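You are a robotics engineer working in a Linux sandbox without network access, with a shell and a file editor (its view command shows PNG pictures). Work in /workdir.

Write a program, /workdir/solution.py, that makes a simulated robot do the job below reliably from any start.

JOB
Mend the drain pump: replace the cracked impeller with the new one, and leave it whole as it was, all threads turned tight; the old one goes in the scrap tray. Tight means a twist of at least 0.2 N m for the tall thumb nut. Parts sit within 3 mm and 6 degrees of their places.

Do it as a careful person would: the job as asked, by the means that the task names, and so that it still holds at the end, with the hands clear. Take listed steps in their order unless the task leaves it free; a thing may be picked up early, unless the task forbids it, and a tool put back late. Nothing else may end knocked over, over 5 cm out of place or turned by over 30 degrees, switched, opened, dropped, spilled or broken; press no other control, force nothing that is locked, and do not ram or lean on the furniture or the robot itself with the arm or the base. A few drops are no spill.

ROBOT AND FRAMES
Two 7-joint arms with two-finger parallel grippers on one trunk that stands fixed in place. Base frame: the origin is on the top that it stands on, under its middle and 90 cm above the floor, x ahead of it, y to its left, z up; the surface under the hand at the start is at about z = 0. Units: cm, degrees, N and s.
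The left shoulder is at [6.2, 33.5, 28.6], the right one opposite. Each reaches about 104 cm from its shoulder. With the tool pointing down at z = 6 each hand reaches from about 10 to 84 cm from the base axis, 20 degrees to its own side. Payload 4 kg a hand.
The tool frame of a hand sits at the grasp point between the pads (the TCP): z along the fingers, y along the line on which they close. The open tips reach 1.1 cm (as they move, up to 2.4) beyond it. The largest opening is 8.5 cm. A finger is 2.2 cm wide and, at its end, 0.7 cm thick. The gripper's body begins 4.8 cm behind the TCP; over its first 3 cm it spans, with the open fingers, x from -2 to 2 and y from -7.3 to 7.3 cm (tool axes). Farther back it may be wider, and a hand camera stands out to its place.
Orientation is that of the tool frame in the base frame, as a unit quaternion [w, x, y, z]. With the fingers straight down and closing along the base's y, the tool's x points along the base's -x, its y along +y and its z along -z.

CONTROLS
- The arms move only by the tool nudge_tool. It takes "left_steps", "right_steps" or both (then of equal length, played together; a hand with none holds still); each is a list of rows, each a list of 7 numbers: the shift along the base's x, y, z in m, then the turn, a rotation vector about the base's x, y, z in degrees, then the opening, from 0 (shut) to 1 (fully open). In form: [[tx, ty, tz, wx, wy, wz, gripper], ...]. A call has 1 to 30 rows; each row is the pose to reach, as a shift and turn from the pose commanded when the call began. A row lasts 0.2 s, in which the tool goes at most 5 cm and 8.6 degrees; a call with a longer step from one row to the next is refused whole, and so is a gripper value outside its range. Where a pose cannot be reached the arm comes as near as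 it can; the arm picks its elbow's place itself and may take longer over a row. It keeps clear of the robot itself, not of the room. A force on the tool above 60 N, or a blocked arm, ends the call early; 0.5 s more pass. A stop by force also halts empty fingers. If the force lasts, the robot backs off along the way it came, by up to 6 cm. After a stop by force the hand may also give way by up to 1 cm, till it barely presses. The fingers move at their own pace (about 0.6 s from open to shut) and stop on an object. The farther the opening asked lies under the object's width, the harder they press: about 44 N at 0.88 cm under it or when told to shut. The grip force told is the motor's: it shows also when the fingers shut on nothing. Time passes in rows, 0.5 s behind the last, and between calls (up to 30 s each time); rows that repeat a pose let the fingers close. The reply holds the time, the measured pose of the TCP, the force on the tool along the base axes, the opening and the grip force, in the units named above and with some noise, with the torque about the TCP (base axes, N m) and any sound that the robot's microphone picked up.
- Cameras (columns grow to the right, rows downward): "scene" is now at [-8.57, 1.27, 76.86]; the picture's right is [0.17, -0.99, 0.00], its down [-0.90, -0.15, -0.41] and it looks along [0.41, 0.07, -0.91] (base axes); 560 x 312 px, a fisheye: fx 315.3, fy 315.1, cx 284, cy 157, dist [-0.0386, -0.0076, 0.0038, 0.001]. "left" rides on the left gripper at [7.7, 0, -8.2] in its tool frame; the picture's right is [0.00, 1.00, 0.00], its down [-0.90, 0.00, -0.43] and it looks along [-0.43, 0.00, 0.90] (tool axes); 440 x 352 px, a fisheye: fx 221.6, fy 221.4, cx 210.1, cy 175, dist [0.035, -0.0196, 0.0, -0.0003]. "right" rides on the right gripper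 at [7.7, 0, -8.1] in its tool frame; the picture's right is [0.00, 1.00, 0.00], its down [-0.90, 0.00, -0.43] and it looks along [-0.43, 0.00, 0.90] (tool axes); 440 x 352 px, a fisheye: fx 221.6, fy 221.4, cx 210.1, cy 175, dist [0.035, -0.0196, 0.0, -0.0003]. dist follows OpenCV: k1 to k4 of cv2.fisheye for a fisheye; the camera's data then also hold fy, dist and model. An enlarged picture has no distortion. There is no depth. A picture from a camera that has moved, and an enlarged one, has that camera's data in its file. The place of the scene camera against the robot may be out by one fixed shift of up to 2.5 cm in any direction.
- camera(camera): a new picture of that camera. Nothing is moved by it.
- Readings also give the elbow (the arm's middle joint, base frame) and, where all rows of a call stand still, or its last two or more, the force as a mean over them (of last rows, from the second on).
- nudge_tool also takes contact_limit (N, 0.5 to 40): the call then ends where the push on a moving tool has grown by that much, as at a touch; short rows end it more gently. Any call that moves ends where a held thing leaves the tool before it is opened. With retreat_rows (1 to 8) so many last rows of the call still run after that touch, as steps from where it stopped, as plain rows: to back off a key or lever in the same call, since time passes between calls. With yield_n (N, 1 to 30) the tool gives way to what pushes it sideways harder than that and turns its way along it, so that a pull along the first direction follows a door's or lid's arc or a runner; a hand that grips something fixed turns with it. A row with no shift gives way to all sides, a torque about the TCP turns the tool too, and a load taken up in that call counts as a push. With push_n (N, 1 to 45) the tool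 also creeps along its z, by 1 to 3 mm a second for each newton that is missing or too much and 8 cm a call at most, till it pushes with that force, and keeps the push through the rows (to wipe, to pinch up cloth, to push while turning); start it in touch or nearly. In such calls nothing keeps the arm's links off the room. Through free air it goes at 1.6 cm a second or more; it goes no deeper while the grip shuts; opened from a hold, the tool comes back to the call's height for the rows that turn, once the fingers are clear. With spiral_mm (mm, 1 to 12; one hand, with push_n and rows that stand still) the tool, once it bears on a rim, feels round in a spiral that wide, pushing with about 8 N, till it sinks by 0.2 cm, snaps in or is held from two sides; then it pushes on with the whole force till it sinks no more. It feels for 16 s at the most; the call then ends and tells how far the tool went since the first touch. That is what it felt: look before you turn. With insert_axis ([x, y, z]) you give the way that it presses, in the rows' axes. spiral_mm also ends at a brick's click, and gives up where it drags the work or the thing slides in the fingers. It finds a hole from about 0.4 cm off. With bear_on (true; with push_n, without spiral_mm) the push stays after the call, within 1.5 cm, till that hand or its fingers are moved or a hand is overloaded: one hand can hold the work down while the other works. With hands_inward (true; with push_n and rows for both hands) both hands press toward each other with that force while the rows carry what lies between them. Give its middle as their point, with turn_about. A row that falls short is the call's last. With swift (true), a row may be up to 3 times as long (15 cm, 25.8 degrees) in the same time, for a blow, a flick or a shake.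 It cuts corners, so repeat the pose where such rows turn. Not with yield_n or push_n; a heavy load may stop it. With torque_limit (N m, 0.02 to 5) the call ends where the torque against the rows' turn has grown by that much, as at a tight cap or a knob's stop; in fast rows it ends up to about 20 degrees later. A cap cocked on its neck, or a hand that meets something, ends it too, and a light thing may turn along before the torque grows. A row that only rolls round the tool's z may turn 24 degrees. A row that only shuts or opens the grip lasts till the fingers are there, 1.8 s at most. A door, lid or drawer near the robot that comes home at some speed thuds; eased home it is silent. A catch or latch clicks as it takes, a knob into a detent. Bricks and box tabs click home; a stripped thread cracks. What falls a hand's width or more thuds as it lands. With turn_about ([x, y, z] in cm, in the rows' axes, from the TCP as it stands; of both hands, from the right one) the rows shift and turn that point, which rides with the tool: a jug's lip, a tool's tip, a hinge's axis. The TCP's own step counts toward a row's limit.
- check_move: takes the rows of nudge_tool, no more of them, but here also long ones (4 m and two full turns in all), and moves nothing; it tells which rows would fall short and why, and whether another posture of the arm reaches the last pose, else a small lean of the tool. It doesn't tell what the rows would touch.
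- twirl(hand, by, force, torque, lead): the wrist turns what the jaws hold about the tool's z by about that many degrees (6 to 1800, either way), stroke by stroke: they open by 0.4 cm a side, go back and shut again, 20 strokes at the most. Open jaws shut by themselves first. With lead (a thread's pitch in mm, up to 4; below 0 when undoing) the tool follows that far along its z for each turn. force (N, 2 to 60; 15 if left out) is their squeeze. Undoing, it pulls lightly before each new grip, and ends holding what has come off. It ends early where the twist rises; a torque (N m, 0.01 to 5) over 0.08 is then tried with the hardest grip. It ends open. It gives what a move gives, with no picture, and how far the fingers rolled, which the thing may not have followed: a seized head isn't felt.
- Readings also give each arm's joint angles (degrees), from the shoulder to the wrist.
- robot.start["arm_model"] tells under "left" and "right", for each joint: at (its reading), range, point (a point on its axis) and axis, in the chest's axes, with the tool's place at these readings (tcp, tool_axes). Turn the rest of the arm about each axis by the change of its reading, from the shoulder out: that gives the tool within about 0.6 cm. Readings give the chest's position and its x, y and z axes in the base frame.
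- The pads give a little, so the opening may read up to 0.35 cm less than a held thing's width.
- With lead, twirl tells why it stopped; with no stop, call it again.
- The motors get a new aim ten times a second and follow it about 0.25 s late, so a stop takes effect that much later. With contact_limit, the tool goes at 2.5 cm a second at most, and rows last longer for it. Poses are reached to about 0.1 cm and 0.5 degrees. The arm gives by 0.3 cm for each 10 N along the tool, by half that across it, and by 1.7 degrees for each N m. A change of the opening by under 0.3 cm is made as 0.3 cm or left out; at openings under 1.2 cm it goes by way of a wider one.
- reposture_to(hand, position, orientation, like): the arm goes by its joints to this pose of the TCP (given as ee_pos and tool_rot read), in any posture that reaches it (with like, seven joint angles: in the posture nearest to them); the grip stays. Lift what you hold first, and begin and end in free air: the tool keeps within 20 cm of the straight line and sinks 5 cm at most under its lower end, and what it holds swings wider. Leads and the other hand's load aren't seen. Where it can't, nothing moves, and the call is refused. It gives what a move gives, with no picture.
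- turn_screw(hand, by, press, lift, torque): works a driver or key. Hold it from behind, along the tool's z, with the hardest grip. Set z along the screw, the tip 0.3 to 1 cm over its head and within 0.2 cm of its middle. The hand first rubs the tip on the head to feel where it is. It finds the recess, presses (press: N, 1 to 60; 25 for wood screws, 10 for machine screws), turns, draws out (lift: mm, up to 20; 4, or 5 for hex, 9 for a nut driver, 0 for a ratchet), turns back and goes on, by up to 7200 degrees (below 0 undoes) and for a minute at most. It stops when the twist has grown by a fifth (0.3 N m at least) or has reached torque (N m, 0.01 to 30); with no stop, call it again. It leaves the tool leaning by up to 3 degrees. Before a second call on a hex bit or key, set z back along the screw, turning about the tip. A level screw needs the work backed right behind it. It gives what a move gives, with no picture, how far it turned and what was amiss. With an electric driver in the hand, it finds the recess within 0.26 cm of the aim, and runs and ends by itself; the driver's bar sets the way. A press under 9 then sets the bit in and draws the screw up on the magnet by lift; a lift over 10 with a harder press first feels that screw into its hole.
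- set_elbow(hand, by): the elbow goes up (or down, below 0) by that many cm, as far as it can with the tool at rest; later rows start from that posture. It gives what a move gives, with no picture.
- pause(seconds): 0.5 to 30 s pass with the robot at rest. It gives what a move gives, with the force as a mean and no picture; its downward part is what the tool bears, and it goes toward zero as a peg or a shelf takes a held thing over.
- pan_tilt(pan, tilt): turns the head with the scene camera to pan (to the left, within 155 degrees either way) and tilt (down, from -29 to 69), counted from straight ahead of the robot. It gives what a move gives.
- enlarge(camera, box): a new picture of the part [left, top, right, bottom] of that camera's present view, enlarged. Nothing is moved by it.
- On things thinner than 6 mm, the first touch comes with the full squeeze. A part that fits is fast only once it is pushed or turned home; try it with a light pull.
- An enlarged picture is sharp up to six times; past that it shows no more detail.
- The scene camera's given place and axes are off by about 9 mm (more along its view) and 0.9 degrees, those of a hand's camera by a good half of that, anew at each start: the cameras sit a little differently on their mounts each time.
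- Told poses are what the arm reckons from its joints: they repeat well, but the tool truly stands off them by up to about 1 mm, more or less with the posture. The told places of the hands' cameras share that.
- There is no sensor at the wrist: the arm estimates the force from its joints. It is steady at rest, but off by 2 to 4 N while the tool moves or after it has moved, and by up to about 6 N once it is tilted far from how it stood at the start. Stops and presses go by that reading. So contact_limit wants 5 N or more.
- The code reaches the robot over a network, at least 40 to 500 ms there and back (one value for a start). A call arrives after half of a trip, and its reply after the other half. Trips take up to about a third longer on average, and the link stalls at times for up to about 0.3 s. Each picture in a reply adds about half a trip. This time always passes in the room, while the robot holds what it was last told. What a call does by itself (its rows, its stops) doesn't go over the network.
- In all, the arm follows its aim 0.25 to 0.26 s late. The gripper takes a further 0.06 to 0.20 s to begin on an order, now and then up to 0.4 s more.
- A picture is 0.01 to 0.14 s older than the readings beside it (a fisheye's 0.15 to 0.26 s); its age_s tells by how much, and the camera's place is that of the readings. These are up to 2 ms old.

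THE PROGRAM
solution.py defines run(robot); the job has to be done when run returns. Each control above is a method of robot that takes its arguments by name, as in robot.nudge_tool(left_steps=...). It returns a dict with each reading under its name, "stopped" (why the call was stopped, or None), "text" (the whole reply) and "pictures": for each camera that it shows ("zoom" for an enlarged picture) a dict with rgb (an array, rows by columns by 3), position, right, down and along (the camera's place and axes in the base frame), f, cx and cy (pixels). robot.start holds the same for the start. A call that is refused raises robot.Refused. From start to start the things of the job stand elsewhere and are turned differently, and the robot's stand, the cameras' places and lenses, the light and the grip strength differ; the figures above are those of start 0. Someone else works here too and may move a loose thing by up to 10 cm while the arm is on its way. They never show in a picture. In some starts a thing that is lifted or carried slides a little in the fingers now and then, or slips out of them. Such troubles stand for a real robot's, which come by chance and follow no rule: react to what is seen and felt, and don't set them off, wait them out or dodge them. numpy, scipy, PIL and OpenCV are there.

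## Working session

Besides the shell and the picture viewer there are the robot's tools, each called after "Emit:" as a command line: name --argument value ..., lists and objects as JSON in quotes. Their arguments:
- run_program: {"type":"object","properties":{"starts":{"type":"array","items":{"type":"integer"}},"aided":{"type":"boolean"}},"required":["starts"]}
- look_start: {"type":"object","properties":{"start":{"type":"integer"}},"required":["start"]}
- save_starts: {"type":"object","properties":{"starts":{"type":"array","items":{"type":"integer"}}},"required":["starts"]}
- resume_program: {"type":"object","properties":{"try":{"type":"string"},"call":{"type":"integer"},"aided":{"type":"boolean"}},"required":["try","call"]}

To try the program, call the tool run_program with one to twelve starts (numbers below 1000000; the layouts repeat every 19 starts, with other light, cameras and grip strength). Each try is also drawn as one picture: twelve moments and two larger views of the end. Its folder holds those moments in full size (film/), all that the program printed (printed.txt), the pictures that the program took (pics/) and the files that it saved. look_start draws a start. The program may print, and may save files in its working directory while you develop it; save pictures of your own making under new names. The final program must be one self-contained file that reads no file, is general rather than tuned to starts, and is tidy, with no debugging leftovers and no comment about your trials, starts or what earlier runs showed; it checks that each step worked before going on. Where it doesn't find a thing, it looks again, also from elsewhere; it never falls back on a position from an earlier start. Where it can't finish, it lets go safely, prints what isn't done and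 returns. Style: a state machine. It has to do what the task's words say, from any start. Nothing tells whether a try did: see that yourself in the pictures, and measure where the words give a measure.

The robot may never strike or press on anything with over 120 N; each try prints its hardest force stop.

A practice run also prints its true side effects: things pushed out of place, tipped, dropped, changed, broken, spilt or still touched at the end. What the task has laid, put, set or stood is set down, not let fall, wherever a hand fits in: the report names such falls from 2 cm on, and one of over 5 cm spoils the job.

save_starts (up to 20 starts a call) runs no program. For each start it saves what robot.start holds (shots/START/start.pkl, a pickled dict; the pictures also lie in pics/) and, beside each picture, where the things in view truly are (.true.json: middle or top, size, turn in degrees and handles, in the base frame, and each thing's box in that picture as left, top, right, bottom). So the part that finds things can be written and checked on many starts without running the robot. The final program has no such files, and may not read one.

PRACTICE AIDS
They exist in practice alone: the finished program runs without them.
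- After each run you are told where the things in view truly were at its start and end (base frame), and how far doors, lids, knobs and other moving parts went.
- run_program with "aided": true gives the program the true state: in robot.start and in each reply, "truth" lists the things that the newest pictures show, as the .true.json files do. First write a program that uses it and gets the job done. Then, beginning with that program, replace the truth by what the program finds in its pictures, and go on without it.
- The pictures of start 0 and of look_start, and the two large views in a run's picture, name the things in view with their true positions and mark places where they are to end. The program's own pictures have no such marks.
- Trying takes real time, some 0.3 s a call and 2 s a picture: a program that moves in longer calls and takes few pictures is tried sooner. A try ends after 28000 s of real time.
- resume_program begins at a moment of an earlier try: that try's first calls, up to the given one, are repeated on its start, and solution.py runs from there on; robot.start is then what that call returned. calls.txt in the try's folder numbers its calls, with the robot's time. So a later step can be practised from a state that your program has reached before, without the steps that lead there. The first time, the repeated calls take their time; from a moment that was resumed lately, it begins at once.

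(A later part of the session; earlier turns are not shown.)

```bash
cd /workdir && cat src/2_sight.py; cat dev/hooks.py
```

```text
# ------------------------------------------------------------------------------------------- sight

Edges = namedtuple("Edges", "points along out change")
Match = namedtuple("Match", "share count pose")

# How freely a fit may shift and turn a thing along and about the axes of a frame.
STANDING = (0.5, 0.5, 0, 0, 0, 5)
ROUGH = (1, 1, 1, 0, 0, 5)
LEANING = (0.5, 0.5, 0.3, 6, 6, 6)
THREADED = (0.05, 0.05, 0.5, 0, 0, 2)
GRIPPED = (0.1, 0.1, 0, 0, 0, 5)
SLIDING = (0.2, 0.1, 1, 0.5, 4, 10)
CAMERA_PLAY = (0.6, 0.6, 0.6, 0.6, 0.6, 0.6)

SURE, CERTAIN = 0.55, 0.7               # share of an outline that is enough, and that leaves no doubt


def camera_pose(picture):
    axes = np.c_[picture["right"], picture["down"], picture["along"]]
    return pose(picture["position"], turn_of(axes))


class View:
    """A picture, the pose of the camera that took it, and the hand that hides a part of it."""

    def __init__(self, picture, camera, hand):
        self.picture, self.camera, self.hand = picture, camera, copy.copy(hand)
        self.image = cv2.GaussianBlur(np.sqrt(picture["rgb"].astype(np.float32)), (0, 0), 0.8)

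    @property
    def eye(self):
        return self.camera[:3, 3]

    def project(self, points):
        lens, seen = self.picture, apply(inv(self.camera), points)
        if lens.get("model") == "fisheye":
            aside = np.hypot(seen[..., 0], seen[..., 1]) + 1e-9
            angle = np.arctan2(aside, seen[..., 2])
            scale = angle * np.polyval([*lens["dist"][::-1], 1], angle * angle) / aside
        else:
            scale = 1 / np.maximum(seen[..., 2], 1e-3)
        focal, centre = [lens["f"], lens.get("fy", lens["f"])], [lens["cx"], lens["cy"]]
        return seen[..., :2] * scale[..., None] * focal + centre

    def shows(self, points):
        pixels = self.project(points)
        inside = (pixels > 4).all(-1) & (pixels < np.subtract(self.image.shape[1::-1], 5)).all(-1)
        return inside & (unit(points - self.eye) @ self.camera[:3, 2] > 0.5)

    def colours(self, points):
        """Colours at a two-dimensional array of points."""
        pixels = self.project(points).astype(np.float32)
        return cv2.remap(self.image, pixels, None, cv2.INTER_LINEAR, borderMode=cv2.BORDER_REPLICATE)

    def pixel_size(self, point):
        return norm(point - self.eye) / self.picture["f"]

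    def cast(self, scene, rays):
        return cast([self.hand, *scene], self.eye, rays)


def outline(view, thing, scene):
    """The visible edges of a thing and its riders, with the change of colour expected across them."""
    step = max(0.08, thing.radius / 30)
    found = []
    for member in [thing] + [other for other in scene if other.carrier is thing]:
        for solid in member.solids:
            frame = member.pose @ solid.at
            for points, along in solid.edges(apply(inv(frame), view.eye), step):
                found.append((apply(frame, points), along @ frame[:3, :3].T, np.full(len(points), solid.paint)))
    points, along, own = map(np.concatenate, zip(*found))
    rays = points - view.eye
    side = unit(np.cross(along, rays))
    depth, paint = view.cast(scene, np.vstack([rays + 0.02 * side, rays - 0.02 * side]))
    behind, paint = (depth.reshape(2, -1) - 1) * norm(rays, axis=1), paint.reshape(2, -1)
    inner = (paint == own) & (abs(behind) < 1.5) & (behind[::-1] > -0.05)
    keep = inner.any(0) & (paint[0] != paint[1]) & (paint != VAGUE).all(0) & view.shows(points)
    out = np.where(inner[0, :, None], -side, side)
    change = unit(PALETTE[np.where(inner[0], paint[1], paint[0])] - PALETTE[own])
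    return Edges(points[keep], along[keep], out[keep], change[keep])


def measure(view, edges, reach):
    """How far outward the picture shows each edge point, and how clearly (0 to 1)."""
    pixel = view.pixel_size(edges.points.mean(0))
    step = max(reach / 12, 0.7 * pixel)
    offsets = span(reach + 3 * step, step)
    across = edges.points[:, None] + offsets[:, None] * edges.out[:, None]
    aside = max(step, 1.5 * pixel) * edges.along[:, None]
    profile = np.mean([view.colours(across + k * aside) for k in (-1, 0, 1)], axis=0)
    slope = np.einsum("nsc,nc->ns", profile[:, 2:] - profile[:, :-2], edges.change)
    before, at, after, offsets = slope[:, :-2], slope[:, 1:-1], slope[:, 2:], offsets[2:-2]
    peaks = np.where((at >= before) & (at >= after), np.maximum(at, 0), 0)
    best = np.arange(len(at)), (peaks * np.exp(-(offsets / reach) ** 2)).argmax(1)
    bend = np.minimum(before[best] - 2 * at[best] + after[best], -1e-6)
    between = np.clip(0.5 * (before[best] - after[best]) / bend, -1, 1)
    return offsets[best[1]] + between * step, np.clip((peaks[best] - 0.2) / 0.6, 0, 1)


def leverage(edges, frame):
    """How far each edge point moves outward per shift along, and turn about, the axes of a frame."""
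    axes = frame[:3, :3]
    return np.c_[edges.out @ axes, np.radians(np.cross(edges.points - frame[:3, 3], edges.out)) @ axes]


def solve(levers, offsets, weights, slack, so_far, reach):
    """The motion that best explains the offsets, ignoring outliers and held back by the slack."""
    stiffness = np.maximum(slack, 1e-4) ** -2.0
    motion = np.zeros(len(slack))
    for _ in range(6):
        trust = weights / (1 + (3 * (offsets - levers @ motion) / reach) ** 2) / 0.06 ** 2
        motion = np.linalg.solve((levers.T * trust) @ levers + np.diag(stiffness),
                                 (levers.T * trust) @ offsets - stiffness * so_far)
    return motion


def fit(views, thing, scene, slack, frame, reach):
    """Move a thing until its outline lies on the edges in the pictures.

    Returns the share of the outline that the pictures bear out, and the outline's number of points.
    """
    finest = max(max(0.07, 1.5 * view.pixel_size(thing.middle), 0.0035 * norm(thing.middle - view.eye))
                 for view in views)
    so_far = np.zeros(6)
    for reach in np.geomspace(max(reach, finest), finest, 4):
        outlines = [(view, outline(view, thing, scene)) for view in views]
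        found = [(leverage(edges, frame), *measure(view, edges, reach))
                 for view, edges in outlines if len(edges.points) >= 12]
        if not found:
            return 0.0, 0
        levers, offsets, weights = map(np.concatenate, zip(*found))
        motion = solve(levers, offsets, weights, slack, so_far, reach)
        moved = frame @ pose(motion[:3], motion[3:])
        thing.pose, frame, so_far = moved @ inv(frame) @ thing.pose, moved, so_far + motion
    return np.mean(weights * (abs(offsets - levers @ motion) < 0.75 * finest)), len(offsets)


def settle(views, thing, scene, slack, reach, enough=CERTAIN):
    """Fit a thing as it stands. Where that explains too little of a part, it may lean on something."""
    share, count = fit(views, thing, scene, slack, pose(thing.middle), reach)
    standing = Match(share, count, thing.pose)
    if share < enough and isinstance(thing, Part):
        for _ in range(2):
            share, count = fit(views, thing, scene, LEANING, pose(thing.middle), reach)
        if share > standing.share + 0.12:
            return Match(share, count, thing.pose)
    thing.pose = standing.pose
    return standing


def sweep(view, thing, scene, shifts, grain):
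    """Try the thing's outline at many shifts. Returns the best score, and the pose that has it."""
    edges = outline(view, thing, scene)
    if len(edges.points) < 12:
        return -np.inf, thing.pose
    some = slice(None, None, 1 + len(edges.points) // 160)
    places, across = edges.points[some] + shifts[:, None], grain * edges.out[some]
    contrast = np.einsum("snc,nc->sn", view.colours(places + across) - view.colours(places - across),
                         edges.change[some])
    scores = (np.clip(contrast, -1, 2.5).mean(1) - 0.8) * len(edges.points)
    return scores.max(), pose(shifts[scores.argmax()]) @ thing.pose


def grain_of(thing):
    return 0.12 + 0.035 * thing.radius


def level_shifts(reach, step):
    return lattice(span(reach, step), span(reach, step), 0).reshape(-1, 3)


def guesses(view, thing, scene, spot, facing):
    """The likeliest poses of a thing near a spot, out of all the ways in which it can lie."""
    ray, grain = spot - view.eye, grain_of(thing)
    floor = landing([other for other in scene if thing not in (other, other.carrier)], view.eye, ray)
    shifts, found, distinct = level_shifts(1.2 + 0.25 * thing.size, grain), [], []
    for rest in thing.rests + thing.leanings:
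        middle = apply(rest, UP * thing.height / 2)
        place = view.eye + ray * (floor + middle[2] - view.eye[2]) / ray[2]
        repeats = thing.repeats if abs(rest[2, 2]) > 0.999 else 360
        for turn in span(repeats / 2, np.degrees(2 * grain / thing.size)):
            thing.pose = pose(place, (facing + turn) * UP) @ pose(-middle) @ rest
            found.append(sweep(view, thing, scene, shifts, grain))
    for _, guess in sorted(found, key=lambda option: -option[0]):
        if len(distinct) < 7 and all(norm(turn_of(guess @ inv(other))) > 14 for other in distinct):
            distinct.append(guess)
    return distinct


def match_both(views, thing, scene, guess):
    """Fit a part to two views, from a guess that suits the first but may be at the wrong distance."""
    thing.pose, grain = guess, grain_of(thing)
    shifts = np.outer(span(8, grain), unit(thing.middle - views[0].eye))
    slid = sweep(views[1], thing, scene, shifts, grain)[1]
    if norm((slid - guess)[:3, 3]) > 0.6:
        thing.pose = slid
    return settle(views, thing, scene, STANDING, 2.5 * grain)


def best_match(thing, matches):
    """The match that explains the most. A thing seldom leans, so that takes more proof."""
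    def worth(match):
        leans = all(abs(tilt_of(match.pose) - tilt_of(rest)) > 8 for rest in thing.rests)
        return (match.share - 0.45 - 0.13 * leans) * match.count

    return max(matches, key=worth)


def unlike(colours, paint, darkest=0.72):
    """How far colours are from a paint, allowing for shade."""
    light = (colours * paint).sum(-1, keepdims=True) / (paint * paint).sum(-1, keepdims=True)
    return norm(colours - np.clip(light, darkest, 1.15) * paint, axis=-1)


def off_colour(view, thing, scene):
    """How far the picture's colour, where the thing should show its main paint, is from that paint."""
    across = span(thing.size, thing.size / 10)
    points = thing.middle + lattice(across, across, 0).reshape(-1, 3) @ view.camera[:3, :3].T
    depth, paint = view.cast(scene, points - view.eye)
    own = (paint == thing.paints[0]) & (cast([thing], view.eye, points - view.eye)[0] <= depth) & view.shows(points)
    if not own.any():
        return 0.0
    return unlike(np.median(view.colours(points[own][None])[0], axis=0), PALETTE[thing.paints[0]], 0.55)


class Eye:
    """The camera of a hand."""

    def __init__(self, robot, arm):
        self.robot, self.arm = robot, arm
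        self.lens = robot.start["pictures"][arm.side]
        self.mount = inv(arm.pose) @ camera_pose(self.lens)
        self.error = np.eye(4)          # the camera's true pose in the frame of its told one

    def view(self, reply):
        picture = next(iter(reply["pictures"].values()))
        self.arm.pose = camera_pose(picture) @ inv(self.mount)
        return View(picture, camera_pose(picture) @ self.error, self.arm)

    def whole(self):
        return self.view(self.robot.camera(camera=self.arm.side))

    def zoom(self, point, radius):
        wide = View(self.lens, self.arm.pose @ self.mount @ self.error, self.arm)
        frame = np.array(wide.image.shape[1::-1])
        half = int(np.clip(radius / wide.pixel_size(point), frame[0] / 12, 140))
        middle = np.clip(wide.project(point), half, frame - half)
        box = [int(corner) for corner in (*(middle - half), *(middle + half))]
        return self.view(self.robot.enlarge(camera=self.arm.side, box=box))

    def calibrate(self, views, thing, scene):
        """Find the camera's error from views of one thing, taken with the wrist rolled to all sides."""
        slack, so_far = np.r_[STANDING, CAMERA_PLAY], np.zeros(12)
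        for reach in (0.6, 0.4, 0.25, 0.15, 0.08, 0.08):
            found = []
            for view in views:
                view.camera = camera_pose(view.picture) @ self.error
                edges = outline(view, thing, scene)
                levers = np.c_[leverage(edges, thing.pose), -leverage(edges, view.camera)]
                found.append((levers, *measure(view, edges, reach)))
            levers, offsets, weights = map(np.concatenate, zip(*found))
            motion = solve(levers, offsets, weights, slack, so_far, reach)
            thing.pose = thing.pose @ pose(motion[:3], motion[3:6])
            self.error, so_far = self.error @ pose(motion[6:9], motion[9:]), so_far + motion
        return np.mean(weights * (abs(offsets - levers @ motion) < 0.08))




# ======================================================================= development hooks
import builtins, pickle, time, os, traceback
np.set_printoptions(precision=2, suppress=True, linewidth=200)
_log = open('log.txt', 'a')
def L(*a): builtins.print(*a, file=_log, flush=True)
DEV = dict(n=0, truth=[], rep=None, calls=0, depth=0)
def _tname(t):
    n = t.name
    return {'pump': 'pump motor', 'housing': 'pump housing'}.get(n, 'tall thumb nut' if 'nut' in n else n)
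def _cmp(t):
    if t.offset is None: return 'none'
    c = t.middle; s = f'at {c}'
    tilt = angle_between(UP, t.pose[:3, 2])
    s += ' yaw %.1f tilt %.1f' % (np.degrees(np.arctan2(t.pose[1, 0], t.pose[0, 0])), tilt)
    ts = [x for x in DEV['truth'] if x['name'] == _tname(t) and 'centre' in x]
    if ts:
        x = min(ts, key=lambda x: norm(np.array(x['centre']) - c))
        s += f" | err {c - np.array(x['centre'])} true yaw {x['yaw'] + 90:.0f} tilt {x['tilt']}"
    return s
class Spy:
    def __init__(s, robot): s._r = robot; s.start = robot.start; s.Refused = robot.Refused
    def __getattr__(s, name):
        f = getattr(s._r, name)
        def call(**kw):
            DEV['calls'] += 1
            try: r = f(**kw)
            except s.Refused as e:
                L('   REFUSED', name, e, kw); raise
            if r.get('pictures') and 'truth' in r: DEV['truth'] = r['truth']
            r.pop('truth', None)
            if 'right_ee_pos' in r:
                side = 'left' if 'left_steps' in kw or kw.get('hand') == 'left' else 'right'; k = side + '_'
                rows = kw.get(k + 'steps'); ex = {a: b for a, b in kw.items() if 'steps' not in a}
                what = f"{len(rows)}r {np.array(rows[-1][:3]) * 100} {np.array(rows[-1][3:6]).round(1)} g{rows[-1][6] * 8.5:.1f}" if rows else name
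                known = ('clock', 'left_', 'right_', 'chest', 'head ', 'right joints', 'left joints', 'stops so far')
                extra = [l[:260] for l in r['text'].split('\n') if l.strip() and not l.startswith(known)]
                L(f"   .{DEV['calls']} t{r['clock']:.0f} {what} {ex or ''} -> p{r[k + 'ee_pos']} F{r[k + 'wrist_force']} Tz{r[k + 'ft_torque'][2]} w{r[k + 'gripper_width']} J7 {r[k + 'joint angles'][6]:.0f} J3 {r[k + 'joint angles'][2]:.0f}", *extra)
            return r
        return call
def _overlay(view, thing, scene, tag):
    im = view.picture['rgb'][:, :, ::-1].copy()
    if thing is not None and thing.offset is not None:
        for u, v in view.project(outline(view, thing, scene).points): cv2.circle(im, (int(u * 16), int(v * 16)), 10, (0, 255, 0), -1, cv2.LINE_AA, 4)
    cv2.imwrite(f"o{DEV['n']:03d}_{tag}.jpg", im, [cv2.IMWRITE_JPEG_QUALITY, 90])
_view = Eye.view
def _view2(self, reply):
    v = _view(self, reply); DEV['n'] += 1; DEV['view'] = v; b = DEV['rep'].bench
    st = {t.name: (None if t.carrier is None else t.carrier.name, t.offset) for t in b.things}
    pickle.dump(dict(picture=v.picture, camera=v.camera, tool=self.arm.pose, width=self.arm.width, truth=DEV['truth'], state=st,
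                     board=b.board.solids[0].corners if b.board.solids else None), open(f"p{DEV['n']:03d}.pkl", 'wb'))
    if v.picture.get('model') == 'fisheye': _overlay(v, None, None, 'whole')
    return v
Eye.view = _view2
_fit = fit
def fit(view, thing, scene, slack, frame, reach):
    r = _fit(view, thing, scene, slack, frame, reach); DEV['fits'] = DEV.get('fits', []) + [f'{r[0]:.2f}/{r[1]}']; DEV['last'] = thing
    return r
def _wrap_look(name):
    f = getattr(Repair, name)
    def g(self, *a, **k):
        DEV['fits'] = []; t0 = time.process_time()
        r = r0 = f(self, *a, **k); thing = a[0] if a else self.arm.load
        extra = ''
        if name == 'recognise': thing.pose = r[1]; r = round(r[0], 2)
        if name == 'see_load':
            H = thing.offset; extra = f' inhand {H[:3, 3]} turn {turn_of(H @ self.hold)} planned {inv(self.hold)[:3, 3]}'
        L(f"  #{DEV['n']} {name} {thing.name} {r} {' '.join(DEV['fits'])} {_cmp(thing)}{extra} cpu {time.process_time() - t0:.1f}")
        _overlay(DEV['view'], thing, self.bench.scene(), name + '_' + thing.name.replace(' ', ''))
        if name == 'recognise': thing.pose = None
        return r0
    setattr(Repair, name, g)
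for _n in ('see', 'see_load', 'see_seated', 'recognise'): _wrap_look(_n)
_und = Repair.undisturbed
def _und2(self):
    DEV['fits'] = []; r = _und(self); L(f"  #{DEV['n']} undisturbed {r} {' '.join(DEV['fits'])}"); return r
Repair.undisturbed = _und2
def _wrap_state(name):
    f = getattr(Repair, name)
    def g(self):
        DEV['fits'] = []
        L(f"== {name} [{self.tasks[0][0].name + ' ' + self.tasks[0][1] if self.tasks else ''}] goal {self.goal} tries {self.tries[self.tasks[0]] if self.tasks else 0} t {self.arm.reply['clock']:.0f} call {DEV['calls']}")
        for pre in PRE.get(name, ()): pre(self)
        try: r = f(self)
        except Exception as e:
            L('  !!', repr(e))
            if not isinstance(e, (Slipped, Stuck)): L(traceback.format_exc())
            raise
        if name == 'calibrate': L('  error', self.eye.error[:3, 3], turn_of(self.eye.error), DEV['fits'], _cmp(self.bench.motor))
        if name == 'confirm': L('  confirm', DEV['fits'], _cmp(self.part))
        for post in POST.get(name, ()): post(self)
        return r
    g.__name__ = name
    setattr(Repair, name, g)
PRE, POST = {}, {}
for _n in 'survey calibrate review approach grip unscrew lift carry set_down insert press screw confirm recover inspect give_up'.split():
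    if hasattr(Repair, _n): _wrap_state(_n)
def print(*a): builtins.print(*a); L('PRINT', *a)
def run(robot):
    DEV['rep'] = rep = Repair(Spy(robot))
    rep.run(); L('END', rep.arm.reply['clock'], 'cpu', time.process_time())
```

```bash
cd /workdir && awk '/^== approach/ && / t 11[5-9][0-9] /{f=1} f{print substr($0,1,230); n++} n>60{exit}' runs/014_start17/log.txt
```

```text
== approach [shaft cap set aside] goal set aside tries 1 t 1156 call 156
   .157 t1162 21r [ -6.48 -18.44 -13.37] [  -0.2   -0.3 -163.3] g3.2  -> p[24.41, -0.42, 16.64] F[-0.6, -0.6, 0.7] Tz-0.09 w3.17 J7 -62 J3 -17
   .158 t1164 6r [-1.54 -4.39 -3.18] [  0.   -0.  -38.9] g3.2  -> p[22.89, -4.81, 13.48] F[-0.1, 1.5, 0.5] Tz0.06 w3.17 J7 -95 J3 -8
  #66 see shaft cap True 0.88/250 at [22.69 -4.83  1.65] yaw 147.7 tilt 180.0 | err [-0.11 -0.03 -0.05] true yaw 116 tilt 180 cpu 0.1
  #66 undisturbed True 
== grip [shaft cap set aside] goal set aside tries 2 t 1164 call 159
   .160 t1165 2r [-0.22  0.14  0.  ] [-0.2  0.1  0.1] g3.2  -> p[22.69, -4.75, 13.47] F[-0.6, -0.2, 0.0] Tz-0.18 w3.17 J7 -96 J3 -8
   .161 t1170 21r [ 0.   -0.08 -9.91] [ 0.3  0.2 -0. ] g3.2 {'contact_limit': 6} -> p[22.7, -4.8, 5.63] F[-0.6, 0.2, 3.1] Tz0.11 w3.17 J7 -97 J3 -5 stopped in row 18 (right hand): the force on the tool changed by as much as was as
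   .162 t1170 1r [0. 0. 0.] [0. 0. 0.] g3.2  -> p[22.69, -4.8, 5.64] F[-0.6, 0.4, 2.0] Tz0.11 w3.17 J7 -97 J3 -5
   .163 t1171 12r [ 0.   -0.03 -2.08] [-0.1 -0.2 -0. ] g3.2 {'contact_limit': 6} -> p[22.69, -4.79, 5.63] F[0.9, 1.1, 1.1] Tz0.05 w3.17 J7 -97 J3 -5 stopped in row 3 (right hand): the force on the tool changed by as much as was as
   .164 t1172 1r [0. 0. 0.] [0. 0. 0.] g3.2  -> p[22.69, -4.79, 5.63] F[0.9, 1.1, 0.8] Tz0.04 w3.17 J7 -97 J3 -5
== review [shaft cap set aside] goal set aside tries 2 t 1172 call 164
   .165 t1173 3r [0.   0.   7.86] [ 0. -0. -0.] g3.2  -> p[22.72, -4.76, 13.52] F[-1.4, 0.9, 0.1] Tz-0.04 w3.17 J7 -95 J3 -7
   .166 t1178 21r [ 6.69 18.38 13.31] [  0.1  -0.3 163.4] g8.5  -> p[29.36, 13.55, 26.72] F[0.8, -0.8, 2.7] Tz0.02 w8.52 J7 48 J3 -46
   .167 t1180 6r [1.59 4.38 3.17] [-0.  -0.  38.9] g8.5  -> p[30.96, 18.01, 29.95] F[-0.1, 0.5, 0.4] Tz-0.09 w8.52 J7 87 J3 -52
  #67 see scrap tray True 0.81/146 at [22.55 30.56  2.3 ] yaw -2.1 tilt 0.0 | err [ 0.25  0.06 -0.  ] true yaw -1 tilt 0 cpu 0.1
  #68 see cracked impeller True 0.95/801 at [22.56 30.53  2.2 ] yaw 39.3 tilt 0.0 | err [ 0.06 -0.07 -0.  ] true yaw 39 tilt 0 cpu 0.2
  #69 see thumb nut 1 True 0.59/146 at [29.17 28.49  0.42] yaw -106.9 tilt 60.0 | err [-4.33  3.59 -2.78] true yaw 25 tilt 0 cpu 0.1
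  #70 see thumb nut 2 True 0.99/294 at [33.52 24.85  3.2 ] yaw -20.0 tilt 0.0 | err [ 0.02 -0.05  0.  ] true yaw 25 tilt 0 cpu 0.1
   .172 t1182 5r [  1.04 -15.95   0.02] [-0.2 -0.  -0.1] g8.5  -> p[32.04, 2.0, 30.0] F[0.2, 0.3, 1.3] Tz-0.04 w8.52 J7 93 J3 -62
  #71 see thumb nut 3 True 0.97/268 at [20.02 -2.01  3.2 ] yaw -20.0 tilt 0.0 | err [ 0.02 -0.11 -0.  ] true yaw 1 tilt 0 cpu 0.1
  #72 see shaft cap True 0.93/238 at [22.83 -4.84  1.65] yaw 147.7 tilt 180.0 | err [ 0.03 -0.04 -0.05] true yaw 116 tilt 180 cpu 0.1
   .175 t1185 6r [  0.02 -18.01   0.03] [-0.2 -0.1 -0.1] g8.5  -> p[32.06, -16.01, 29.98] F[-0.8, 1.0, 0.4] Tz-0.08 w8.52 J7 125 J3 -76
  #73 see housing True 1.00/379 at [ 33.21 -11.4    4.2 ] yaw -20.4 tilt 0.0 | err [ 0.01 -0.    0.  ] true yaw -20 tilt 0 cpu 0.1
  #74 see new impeller True 0.98/876 at [ 24.53 -19.57   1.8 ] yaw -1.0 tilt 0.0 | err [ 0.13 -0.07 -0.  ] true yaw -1 tilt 0 cpu 0.1
   .178 t1188 10r [-1.03 33.98 -0.01] [ 0.2 -0.  -0.1] g8.5  -> p[31.01, 18.04, 29.95] F[0.3, -0.9, 1.6] Tz-0.16 w8.52 J7 87 J3 -52
  #75 see pump True 0.99/486 at [27.04 11.44  5.4 ] yaw -0.9 tilt 0.0 | err [ 0.04 -0.06 -0.  ] true yaw -1 tilt 0 cpu 0.1
== approach [shaft cap set aside] goal set aside tries 2 t 1188 call 179
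   .180 t1194 9r [ -7.91 -23.05 -16.33] [  3.8   9.5 -22.2] g3.2  -> p[23.07, -5.08, 13.69] F[-2.4, 0.3, 0.9] Tz-0.19 w3.19 J7 70 J3 -58
  #76 see shaft cap True 0.90/241 at [22.79 -4.82  1.65] yaw 147.7 tilt 180.0 | err [-0.01 -0.02 -0.05] true yaw 116 tilt 180 cpu 0.1
  #76 undisturbed True 
== grip [shaft cap set aside] goal set aside tries 3 t 1194 call 181
   .182 t1198 21r [-0.01  0.07 -9.99] [-0.2  0.1  0.1] g3.2 {'contact_limit': 6} -> p[23.08, -4.96, 5.53] F[-0.8, 1.7, 0.9] Tz-0.08 w3.19 J7 62 J3 -43 stopped in row 18 (right hand): the force on the tool changed by as much as was
   .183 t1199 1r [0. 0. 0.] [0. 0. 0.] g3.2  -> p[23.09, -4.97, 5.54] F[-0.9, 1.9, 0.4] Tz-0.05 w3.19 J7 62 J3 -43
   .184 t1200 11r [-0.04 -0.02 -1.82] [-0.2  0.1  0. ] g3.2 {'contact_limit': 6} -> p[23.11, -4.96, 5.53] F[-0.1, 1.0, 0.4] Tz-0.1 w3.19 J7 62 J3 -43 stopped in row 2 (right hand): the force on the tool changed by as much as was a
   .185 t1200 1r [0. 0. 0.] [0. 0. 0.] g3.2  -> p[23.11, -4.96, 5.53] F[-0.2, 1.0, 0.1] Tz-0.1 w3.19 J7 62 J3 -43
== review [shaft cap set aside] goal set aside tries 3 t 1200 call 185
   .186 t1202 4r [0.   0.   8.11] [-0.  0. -0.] g3.2  -> p[23.09, -5.07, 13.61] F[-1.8, -1.3, 0.4] Tz-0.22 w3.19 J7 70 J3 -58
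   .187 t1204 9r [ 7.91 23.07 16.39] [-3.7 -9.5 22.2] g8.5  -> p[30.97, 18.06, 29.99] F[-1.4, -0.2, 0.6] Tz-0.04 w8.52 J7 87 J3 -52
  #77 see scrap tray True 0.75/146 at [22.52 30.6   2.3 ] yaw -2.0 tilt 0.0 | err [ 0.22  0.1  -0.  ] true yaw -1 tilt 0 cpu 0.1
  #78 see cracked impeller True 0.95/801 at [22.52 30.52  2.2 ] yaw 39.3 tilt 0.0 | err [ 0.02 -0.08 -0.  ] true yaw 39 tilt 0 cpu 0.2
  #79 see thumb nut 1 True 0.56/148 at [29.12 28.63  0.42] yaw -105.7 tilt 60.0 | err [-4.38  3.73 -2.78] true yaw 25 tilt 0 cpu 0.1
  #80 see thumb nut 2 True 1.00/296 at [33.51 24.84  3.2 ] yaw -20.0 tilt 0.0 | err [ 0.01 -0.06  0.  ] true yaw 25 tilt 0 cpu 0.1
   .192 t1207 6r [  1.06 -16.04  -0.02] [ 0.3  0.2 -0. ] g8.5  -> p[32.04, 1.98, 29.99] F[-0.2, -0.9, 2.1] Tz-0.18 w8.52 J7 93 J3 -61
  #81 see thumb nut 3 True 0.96/268 at [20.02 -2.    3.2 ] yaw -20.0 tilt 0.0 | err [ 0.02 -0.1  -0.  ] true yaw 1 tilt 0 cpu 0.1
  #82 see shaft cap True 0.91/236 at [22.85 -4.83  1.65] yaw 147.7 tilt 180.0 | err [ 0.05 -0.03 -0.05] true yaw 116 tilt 180 cpu 0.1
   .195 t1209 6r [  0.   -17.99   0.01] [-0.2 -0.2  0. ] g8.5  -> p[32.02, -15.96, 30.04] F[-0.8, -0.2, 1.6] Tz-0.09 w8.52 J7 124 J3 -77
  #83 see housing True 1.00/380 at [ 33.19 -11.39   4.2 ] yaw -20.3 tilt 0.0 | err [-0.01  0.01  0.  ] true yaw -20 tilt 0 cpu 0.1
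  #84 see new impeller True 0.99/878 at [ 24.55 -19.55   1.8 ] yaw -1.0 tilt 0.0 | err [ 0.15 -0.05  0.  ] true yaw -1 tilt 0 cpu 0.2
   .198 t1212 10r [-1.01 33.93 -0.04] [ 0.1  0.3 -0.1] g8.5  -> p[31.05, 17.98, 29.94] F[-0.6, -0.2, -0.6] Tz-0.1 w8.52 J7 87 J3 -52
  #85 see pump True 0.99/487 at [27.03 11.42  5.4 ] yaw -0.9 tilt 0.0 | err [ 0.03 -0.08 -0.  ] true yaw -1 tilt 0 cpu 0.1
== approach [shaft cap set aside] goal set aside tries 3 t 1212 call 199
   .200 t1218 11r [ -8.09 -23.14 -16.33] [  6.7   7.8 -62.1] g3.2  -> p[22.92, -5.21, 13.65] F[0.6, 0.6, 0.9] Tz-0.03 w3.24 J7 38 J3 -47
  #86 see shaft cap True 0.90/241 at [22.75 -4.88  1.65] yaw 147.7 tilt 180.0 | err [-0.05 -0.08 -0.05] true yaw 116 tilt 180 cpu 0.1
  #86 undisturbed True 
== grip [shaft cap set aside] goal set aside tries 4 t 1218 call 201
   .202 t1223 21r [-0.13  0.   -9.97] [-0.1  0.1 -0. ] g3.2 {'contact_limit': 6} -> p[22.91, -5.16, 5.77] F[-1.1, -0.6, 2.7] Tz-0.04 w3.24 J7 28 J3 -30 stopped in row 18 (right hand): the force on the tool changed by as much as wa
   .203 t1223 1r [0. 0. 0.] [0. 0. 0.] g3.2  -> p[22.91, -5.16, 5.77] F[-1.2, -0.5, 2.2] Tz-0.04 w3.24 J7 28 J3 -30
   .204 t1224 12r [-0.07 -0.02 -2.05] [ 0.1  0.  -0.1] g3.2 {'contact_limit': 6} -> p[22.91, -5.18, 5.76] F[-1.3, -1.3, 2.9] Tz-0.11 w3.29 J7 28 J3 -30 stopped in row 3 (right hand): the force on the tool changed by as much as was
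   .205 t1225 1r [0. 0. 0.] [0. 0. 0.] g3.2  -> p[22.92, -5.17, 5.77] F[-1.2, -1.3, 2.5] Tz-0.1 w3.24 J7 28 J3 -30
== review [shaft cap set aside] goal set aside tries 4 t 1225 call 205
```

```bash
cd /workdir && awk '/^== approach/ && / t 21[6-9][0-9] /{f=1} f{print substr($0,1,230); n++} n>200{exit}' runs/014_start17/log.txt | grep -v " see .* True" | head -60; grep -n "recognise thumb nut 1" runs/014_start17/log.txt | cut -c1-60,150-400 | head -20
```

```text
== approach [thumb nut 3 set aside] goal set aside tries 1 t 2167 call 677
   .678 t2172 21r [  2.61 -11.29 -10.08] [   7.4  -31.4 -137.6] g3.5  -> p[33.58, 6.56, 19.87] F[0.6, 1.2, 1.0] Tz-0.13 w3.53 J7 -38 J3 14
   .679 t2176 14r [ 1.62 -6.99 -6.24] [ 15.  -45.8 -73.6] g3.5  -> p[35.11, -0.37, 13.7] F[1.8, 1.3, 2.0] Tz-0.2 w3.53 J7 -118 J3 43
  #297 undisturbed True 
== grip [thumb nut 3 set aside] goal set aside tries 2 t 2176 call 680
   .681 t2177 2r [-0.19  0.1   0.  ] [0.  0.3 0.4] g3.5  -> p[34.98, -0.31, 13.68] F[0.2, -0.7, 0.9] Tz0.01 w3.53 J7 -117 J3 43
   .682 t2182 21r [ -0.09  -0.09 -10.2 ] [-0.4 -0.  -0.1] g3.5 {'contact_limit': 6} -> p[34.91, -0.32, 4.12] F[1.6, 1.0, -0.9] Tz-0.22 w3.53 J7 -121 J3 39 stopped in row 21 (right hand): the force on the tool changed by as much as
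   .683 t2183 1r [0. 0. 0.] [0. 0. 0.] g3.5  -> p[34.88, -0.34, 4.09] F[2.3, 0.9, -0.2] Tz-0.28 w3.53 J7 -121 J3 39
   .684 t2184 5r [ 0.01 -0.06 -0.61] [ 0.  0. -0.] g3.5 {'contact_limit': 6} -> p[34.92, -0.37, 4.09] F[1.5, 0.9, 1.7] Tz-0.24 w3.53 J7 -120 J3 39 stopped in row 3 (right hand): the force on the tool changed by as much as was aske
   .685 t2185 1r [0. 0. 0.] [0. 0. 0.] g3.5  -> p[34.93, -0.36, 4.09] F[1.5, 1.0, 1.9] Tz-0.24 w3.53 J7 -120 J3 39
== review [thumb nut 3 set aside] goal set aside tries 2 t 2185 call 685
   .686 t2186 4r [0.   0.   9.54] [-0. -0.  0.] g3.5  -> p[34.89, -0.43, 13.62] F[1.6, -0.5, 2.6] Tz-0.2 w3.53 J7 -117 J3 43
   .687 t2191 21r [-2.4  11.38 10.12] [-26.4  60.6 124.6] g8.5  -> p[32.49, 10.95, 23.68] F[-0.5, -0.2, 0.9] Tz-0.18 w8.52 J7 13 J3 -2
   .688 t2194 14r [-1.49  7.05  6.26] [ 3.9 16.4 86.2] g8.5  -> p[31.05, 18.04, 30.03] F[0.2, 0.8, 0.4] Tz-0.21 w8.52 J7 97 J3 -26
   .692 t2196 6r [  1.   -16.04  -0.01] [-0.3  0.   0.2] g8.5  -> p[32.02, 2.0, 29.96] F[0.3, 0.8, 1.5] Tz-0.05 w8.52 J7 107 J3 -29
   .695 t2198 6r [  0.01 -18.02   0.04] [-0.1 -0.2  0.2] g8.5  -> p[31.99, -16.06, 30.04] F[-0.2, 0.3, 1.7] Tz-0.13 w8.52 J7 136 J3 -23
   .699 t2202 10r [-0.98 34.   -0.06] [ 0.3  0.1 -0. ] g8.5  -> p[31.01, 18.0, 29.88] F[-0.2, 0.3, 0.9] Tz-0.16 w8.52 J7 97 J3 -27
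== approach [thumb nut 3 set aside] goal set aside tries 2 t 2202 call 700
   .701 t2207 21r [  2.56 -11.4  -10.06] [   7.4  -31.  -137.8] g3.5  -> p[33.62, 6.62, 19.92] F[0.4, 1.1, 1.3] Tz-0.15 w3.55 J7 -38 J3 13
   .702 t2211 14r [ 1.58 -7.06 -6.23] [ 15.1 -45.8 -73.7] g3.5  -> p[35.15, -0.53, 13.65] F[0.4, 0.6, 2.6] Tz-0.13 w3.55 J7 -119 J3 40
  #307 undisturbed True 
== grip [thumb nut 3 set aside] goal set aside tries 3 t 2211 call 703
   .704 t2212 2r [-0.26  0.24  0.  ] [0.2 0.5 0.6] g3.5  -> p[34.9, -0.24, 13.64] F[0.5, 0.9, -0.7] Tz-0.17 w3.55 J7 -119 J3 40
   .705 t2217 21r [ -0.04  -0.19 -10.16] [-0.1 -0.3  0.1] g3.5 {'contact_limit': 6} -> p[34.86, -0.4, 4.04] F[1.1, 1.0, 2.0] Tz-0.16 w3.55 J7 -122 J3 37 stopped in row 21 (right hand): the force on the tool changed by as much as w
   .706 t2217 1r [0. 0. 0.] [0. 0. 0.] g3.5  -> p[34.86, -0.39, 4.05] F[1.2, 1.0, 1.9] Tz-0.16 w3.55 J7 -122 J3 37
   .707 t2218 4r [-0.   -0.04 -0.57] [-0.2 -0.1 -0.1] g3.5 {'contact_limit': 6} -> p[34.88, -0.35, 4.01] F[0.9, 0.1, 2.1] Tz-0.13 w3.55 J7 -122 J3 37 stopped in row 3 (right hand): the force on the tool changed by as much as was a
   .708 t2219 1r [0. 0. 0.] [0. 0. 0.] g3.5  -> p[34.94, -0.42, 4.03] F[0.7, -0.3, 1.2] Tz-0.09 w3.55 J7 -122 J3 37
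== review [thumb nut 3 set aside] goal set aside tries 3 t 2219 call 708
   .709 t2221 4r [0.   0.   9.61] [ 0.  0. -0.] g3.5  -> p[34.87, -0.43, 13.65] F[-0.2, -1.0, 1.9] Tz-0.05 w3.55 J7 -119 J3 40
   .710 t2225 21r [-2.39 11.38 10.1 ] [-27.   60.4 124.5] g8.5  -> p[32.54, 10.93, 23.77] F[1.2, -0.1, 1.3] Tz-0.02 w8.47 J7 13 J3 -4
   .711 t2229 14r [-1.48  7.05  6.25] [ 3.8 16.4 86.2] g8.5  -> p[31.03, 17.96, 29.97] F[-0.8, -0.7, 1.7] Tz-0.14 w8.47 J7 96 J3 -29
   .715 t2231 6r [  1.02 -16.     0.04] [ 0.  -0.3 -0.1] g8.5  -> p[32.03, 1.97, 30.02] F[-1.7, -1.2, 1.1] Tz-0.1 w8.52 J7 107 J3 -30
   .718 t2233 6r [  0.05 -17.99   0.03] [-0.1  0.  -0.1] g8.5  -> p[32.02, -16.05, 30.06] F[-0.9, 0.5, 1.1] Tz-0.11 w8.47 J7 136 J3 -25
   .722 t2236 10r [-1.01 33.99 -0.07] [-0.1  0.  -0.1] g8.5  -> p[31.01, 17.94, 29.91] F[-0.6, 0.6, -0.4] Tz0.01 w8.47 J7 96 J3 -28
== approach [thumb nut 3 set aside] goal set aside tries 3 t 2236 call 723
   .724 t2242 21r [  2.5  -11.36 -10.06] [   7.3  -31.1 -137.6] g3.5  -> p[33.55, 6.64, 19.85] F[1.7, 0.4, -0.1] Tz-0.18 w3.53 J7 -40 J3 10
   .725 t2245 14r [ 1.55 -7.03 -6.23] [ 15.  -45.8 -73.6] g3.5  -> p[35.15, -0.35, 13.7] F[2.3, 1.4, 2.3] Tz-0.26 w3.53 J7 -120 J3 39
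  #317 undisturbed True 
== grip [thumb nut 3 set aside] goal set aside tries 4 t 2245 call 726
   .727 t2246 2r [-0.24  0.06  0.  ] [-0.3  0.3  0.5] g3.5  -> p[34.92, -0.33, 13.69] F[1.9, 0.4, 0.7] Tz-0.31 w3.53 J7 -120 J3 38
   .728 t2251 21r [ -0.05  -0.09 -10.21] [-0.2 -0.3 -0. ] g3.5 {'contact_limit': 6} -> p[34.82, -0.35, 4.1] F[0.6, 1.3, 3.1] Tz-0.25 w3.53 J7 -123 J3 36 stopped in row 21 (right hand): the force on the tool changed by as much as w
   .729 t2252 1r [0. 0. 0.] [0. 0. 0.] g3.5  -> p[34.82, -0.35, 4.12] F[0.7, 1.5, 3.0] Tz-0.21 w3.53 J7 -123 J3 36
   .730 t2254 5r [ 0.05 -0.07 -0.64] [ 0.3 -0.1 -0. ] g3.5 {'contact_limit': 6} -> p[34.84, -0.35, 4.0] F[1.4, 0.5, 0.4] Tz-0.21 w3.53 J7 -123 J3 36 stopped in row 4 (right hand): the force on the tool changed by as much as was as
   .731 t2254 1r [0. 0. 0.] [0. 0. 0.] g3.5  -> p[34.87, -0.38, 4.04] F[1.6, 1.3, 3.2] Tz-0.27 w3.53 J7 -123 J3 36
== review [thumb nut 3 set aside] goal set aside tries 4 t 2254 call 731
   .732 t2256 4r [0.  0.  9.6] [-0.  0.  0.] g3.5  -> p[34.86, -0.43, 13.67] F[0.5, 0.0, 1.9] Tz-0.2 w3.53 J7 -120 J3 39
   .733 t2260 21r [-2.38 11.38 10.09] [-26.6  60.5 124.4] g8.5  -> p[32.44, 10.98, 23.68] F[-0.7, 0.8, 0.7] Tz-0.13 w8.52 J7 12 J3 -6
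   .734 t2264 14r [-1.48  7.05  6.24] [ 3.9 16.4 86. ] g8.5  -> p[31.03, 17.99, 29.89] F[-1.6, 0.5, -0.7] Tz-0.17 w8.52 J7 95 J3 -30
   .738 t2266 6r [  1.01 -16.01   0.07] [-0.2 -0.   0.5] g8.5  -> p[31.98, 1.99, 29.98] F[-0.4, -0.1, 1.1] Tz-0.05 w8.52 J7 106 J3 -32
   .741 t2268 6r [  0.04 -18.    -0.01] [-0.  -0.  -0.1] g8.5  -> p[32.02, -16.03, 29.98] F[1.6, -0.2, 2.1] Tz-0.07 w8.52 J7 136 J3 -27
   .745 t2271 10r [-0.99 33.96 -0.01] [ 0.1 -0.1 -0.1] g8.5  -> p[31.01, 18.04, 29.91] F[0.9, 0.7, 0.7] Tz-0.06 w8.52 J7 95 J3 -31
== approach [thumb nut 3 set aside] goal set aside tries 4 t 2271 call 746
   .747 t2277 21r [  2.51 -11.46 -10.09] [   7.2  -31.5 -137.5] g3.5  -> p[33.52, 6.52, 19.89] F[-0.8, 0.9, 0.6] Tz-0.01 w3.55 J7 -40 J3 10
   .748 t2281 14r [ 1.56 -7.1  -6.24] [ 15.1 -45.8 -73.5] g3.5  -> p[35.1, -0.57, 13.68] F[1.7, -0.7, -0.1] Tz-0.1 w3.55 J7 -122 J3 37
  #327 undisturbed True 
== grip [thumb nut 3 set aside] goal set aside tries 5 t 2281 call 749
   .750 t2282 2r [-0.2   0.28  0.  ] [-0.3  0.   0.3] g3.5  -> p[34.89, -0.29, 13.7] F[1.0, 1.0, 0.8] Tz-0.25 w3.55 J7 -122 J3 37
   .751 t2287 21r [ -0.02  -0.14 -10.22] [ 0.2 -0.   0.3] g3.5 {'contact_limit': 6} -> p[34.94, -0.44, 4.01] F[0.6, -0.2, 1.5] Tz-0.11 w3.55 J7 -125 J3 34 stopped in row 21 (right hand): the force on the tool changed by as much as
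   .752 t2288 1r [0. 0. 0.] [0. 0. 0.] g3.5  -> p[34.94, -0.42, 4.01] F[0.5, -0.2, 1.3] Tz-0.13 w3.55 J7 -125 J3 34
   .753 t2289 4r [-0.07 -0.01 -0.53] [-0.5 -0.3 -0. ] g3.5 {'contact_limit': 6} -> p[34.91, -0.4, 3.96] F[1.6, -0.1, 1.9] Tz-0.19 w3.55 J7 -125 J3 34 stopped in row 4 (right hand): the force on the tool changed by as much as was a
35:  #13 recognise thumb nut 1 0.77 0.67/332 0.77/289 0.80/2294 0.42/336 0.40/338 0.41/336 0.58/287 0.62/272 0.62/272 0.77/311 0.34/412 0.43/285 0.52/288 0.40/210 0.26/278 0.38/200 0.43/347 0.42/347 0.42/347 0.40/342 0.46/304 0.45/294 0.33/311 0.48/298 0.46/279 0.38/340 0.68/310 0.76/314 0.70/282 0.64/424 0.64
78:  #28 recognise thumb nut 1 0.73 0.79/367 0.79/329 0.45/4257 0.90/256 0.40/276 0.44/282 0.52/266 0.74/323 0.59/414 0.62/367 0.68/374 0.33/416 0.35/394 0.39/353 0.37/331 0.72/308 0.97/339 0.27/200 0.16/272 0.49/252 0.38/412 0.37/413 0.36/409 0.35/366 0.45/346 0.46/331 0.73/695 0.67/566 0.79/490 0.79/489 0.56
127:  #45 recognise thumb nut 1 0.84 0.96/272 0.87/284 0.81//266 1.00/334 0.47/322 0.85/252 0.92/252 0.73/268 0.61/254 0.96/261 0.98/342 0.48/345 0.53/342 0.58/344 0.53/277 0.88/272 0.97/259 0.49/344 0.52/329 0.85/324 0.82/605 0.56/625 0.64/597 0.64/596 0.54/637 0.64/599 0.64/601 0.57/619 0.64/601 0.64/598 0.5
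166:  #57 recognise thumb nut 1 0.48 0.48/442 0.45/416 0.43//331 0.51/336 0.51/336 0.34/416 0.41/376 0.31/234 0.32/359 0.33/361 0.34/352 at [21.62 -5.82  3.47] yaw 62.5 tilt 150.0 | err [0.62 2.28 1.37] true yaw 89 tilt 90 cpu 7.0
168:  #59 recognise thumb nut 1 0.35 0.55/265 0.48/321 0.45//270 0.48/345 0.48/343 0.40/306 0.49/286 0.52/280 0.42/294 0.43/349 0.47/339 0.27/326 0.33/321 0.32/322 0.28/349 0.31/341 0.32/334 0.27/329 0.27/329 0.28/329 0.20/418 0.25/416 0.25/416 0.16/252 0.15/252 0.14/252 0.24/394 0.25/416 0.22/419 0.23/333 0.2
171:  #61 recognise thumb nut 1 0.74 0.46/363 0.51/372 0.53//240 0.49/242 0.45/246 0.45/304 0.47/301 0.47/324 0.43/266 0.49/247 0.46/305 0.19/308 0.19/356 0.20/356 0.19/343 0.20/345 0.21/344 0.29/422 0.31/407 0.30/405 0.25/422 0.25/416 0.23/415 0.20/357 0.20/349 0.22/347 0.23/331 0.23/329 0.24/329 0.25/341 0.2
302:  #116 recognise thumb nut 1 0.34 0.32/277 0.35/281 0.354/317 0.25/320 0.24/327 0.31/333 0.29/338 0.28/336 0.25/323 0.24/331 0.24/329 at [27.45 33.04  3.33] yaw -80.7 tilt 30.0 | err [-6.05  8.14  0.13] true yaw 25 tilt 0 cpu 9.5
303:  #117 recognise thumb nut 1 0.0 0.54/252 0.40/238 0.40//318 0.30/320 0.32/303 0.37/297 0.30/302 0.26/306 0.29/315 0.31/303 0.35/335 at [18.81 26.04  3.6 ] yaw -100.9 tilt 0.0 | err [-14.69   1.14   0.4 ] true yaw 25 tilt 0 cpu 10.0
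304:  #118 recognise thumb nut 1 0.0 0.56/420 0.63/338 0.52//416 0.53/420 0.52/420 0.53/334 0.65/355 0.59/353 0.49/451 0.45/451 0.43/451 at [22.43 58.53  1.28] yaw -18.7 tilt 90.0 | err [-11.07  33.63  -1.92] true yaw 25 tilt 0 cpu 8.0
305:  #119 recognise thumb nut 1 0.4 0.26/325 0.24/332 0.27//315 0.33/304 0.40/316 0.24/300 0.26/287 0.28/287 0.25/269 0.24/276 0.23/294 at [27.63 27.82  3.01] yaw -79.0 tilt 32.3 | err [-5.87  2.92 -0.19] true yaw 25 tilt 0 cpu 9.7
307:  #121 recognise thumb nut 1 0.46 0.46/263 0.53/210 0.531/279 0.35/305 0.40/277 0.38/293 0.33/292 0.37/307 0.32/335 0.34/322 0.39/294 at [28.3  26.49  3.2 ] yaw -100.9 tilt 0.0 | err [-5.2   1.59 -0.  ] true yaw 25 tilt 0 cpu 7.7
308:  #122 recognise thumb nut 1 0.0 0.37/293 0.48/268 0.45//251 0.48/246 0.52/154 0.31/285 0.50/249 0.46/149 0.38/232 0.43/240 0.43/240 at [19.02 25.95  3.6 ] yaw -100.9 tilt 0.0 | err [-14.48   1.05   0.4 ] true yaw 25 tilt 0 cpu 8.9
309:  #123 recognise thumb nut 1 0.0 0.57/342 0.65/366 0.64//432 0.50/423 0.50/424 0.63/331 0.64/325 0.65/325 0.59/331 0.68/342 0.70/341 at [22.53 58.56  1.28] yaw 16.4 tilt 90.0 | err [-10.97  33.66  -1.92] true yaw 25 tilt 0 cpu 5.8
310:  #124 recognise thumb nut 1 0.35 0.30/276 0.33/233 0.263/374 0.29/372 0.29/364 0.35/282 0.29/301 0.33/248 0.27/288 0.26/270 0.30/264 at [28.42 31.38  3.2 ] yaw -100.9 tilt 0.0 | err [-5.08  6.48 -0.  ] true yaw 25 tilt 0 cpu 7.7
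312:  #126 recognise thumb nut 1 0.0 0.54/354 0.57/373 0.52//342 0.65/342 0.60/364 0.53/283 0.52/298 0.57/311 0.55/308 0.61/333 0.61/332 at [45.49 59.23  1.28] yaw 35.2 tilt 90.0 | err [11.99 34.33 -1.92] true yaw 25 tilt 0 cpu 7.1
314:  #128 recognise thumb nut 1 0.71 0.55/210 0.57/216 0.541/237 0.38/234 0.36/226 0.30/342 0.35/367 0.36/373 0.44/253 0.55/288 0.60/283 0.25/325 0.25/328 0.24/329 0.28/414 0.29/406 0.33/402 0.20/354 0.20/347 0.19/346 0.19/186 0.33/240 0.23/262 0.27/255 0.14/238 0.27/240 0.19/281 0.20/321 0.23/344 0.19/314 0.
340:  #140 recognise thumb nut 1 0.39 0.40/291 0.40/286 0.399/273 0.39/250 0.39/248 0.38/285 0.41/285 0.42/282 0.37/282 0.37/290 0.36/299 at [27.38 26.72  3.2 ] yaw -60.2 tilt 0.0 | err [-6.12  1.82 -0.  ] true yaw 25 tilt 0 cpu 9.6
341:  #141 recognise thumb nut 1 0.0 0.30/316 0.30/300 0.31//280 0.39/289 0.37/302 0.28/227 0.35/205 0.19/215 0.23/326 0.30/317 0.32/299 at [18.79 26.01  3.6 ] yaw -60.2 tilt 0.0 | err [-14.71   1.11   0.4 ] true yaw 25 tilt 0 cpu 9.3
342:  #142 recognise thumb nut 1 0.0 0.52/423 0.54/415 0.59//391 0.50/392 0.51/390 0.48/340 0.48/341 0.55/339 0.38/445 0.39/451 0.39/453 at [43.76 58.63  1.28] yaw 17.9 tilt 90.0 | err [10.26 33.73 -1.92] true yaw 25 tilt 0 cpu 7.2
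343:  #143 recognise thumb nut 1 0.32 0.32/266 0.30/297 0.334/320 0.26/321 0.22/332 0.27/326 0.28/301 0.30/313 0.23/319 0.24/325 0.28/326 at [27.76 32.95  3.33] yaw -104.7 tilt 30.0 | err [-5.74  8.05  0.13] true yaw 25 tilt 0 cpu 7.8
```

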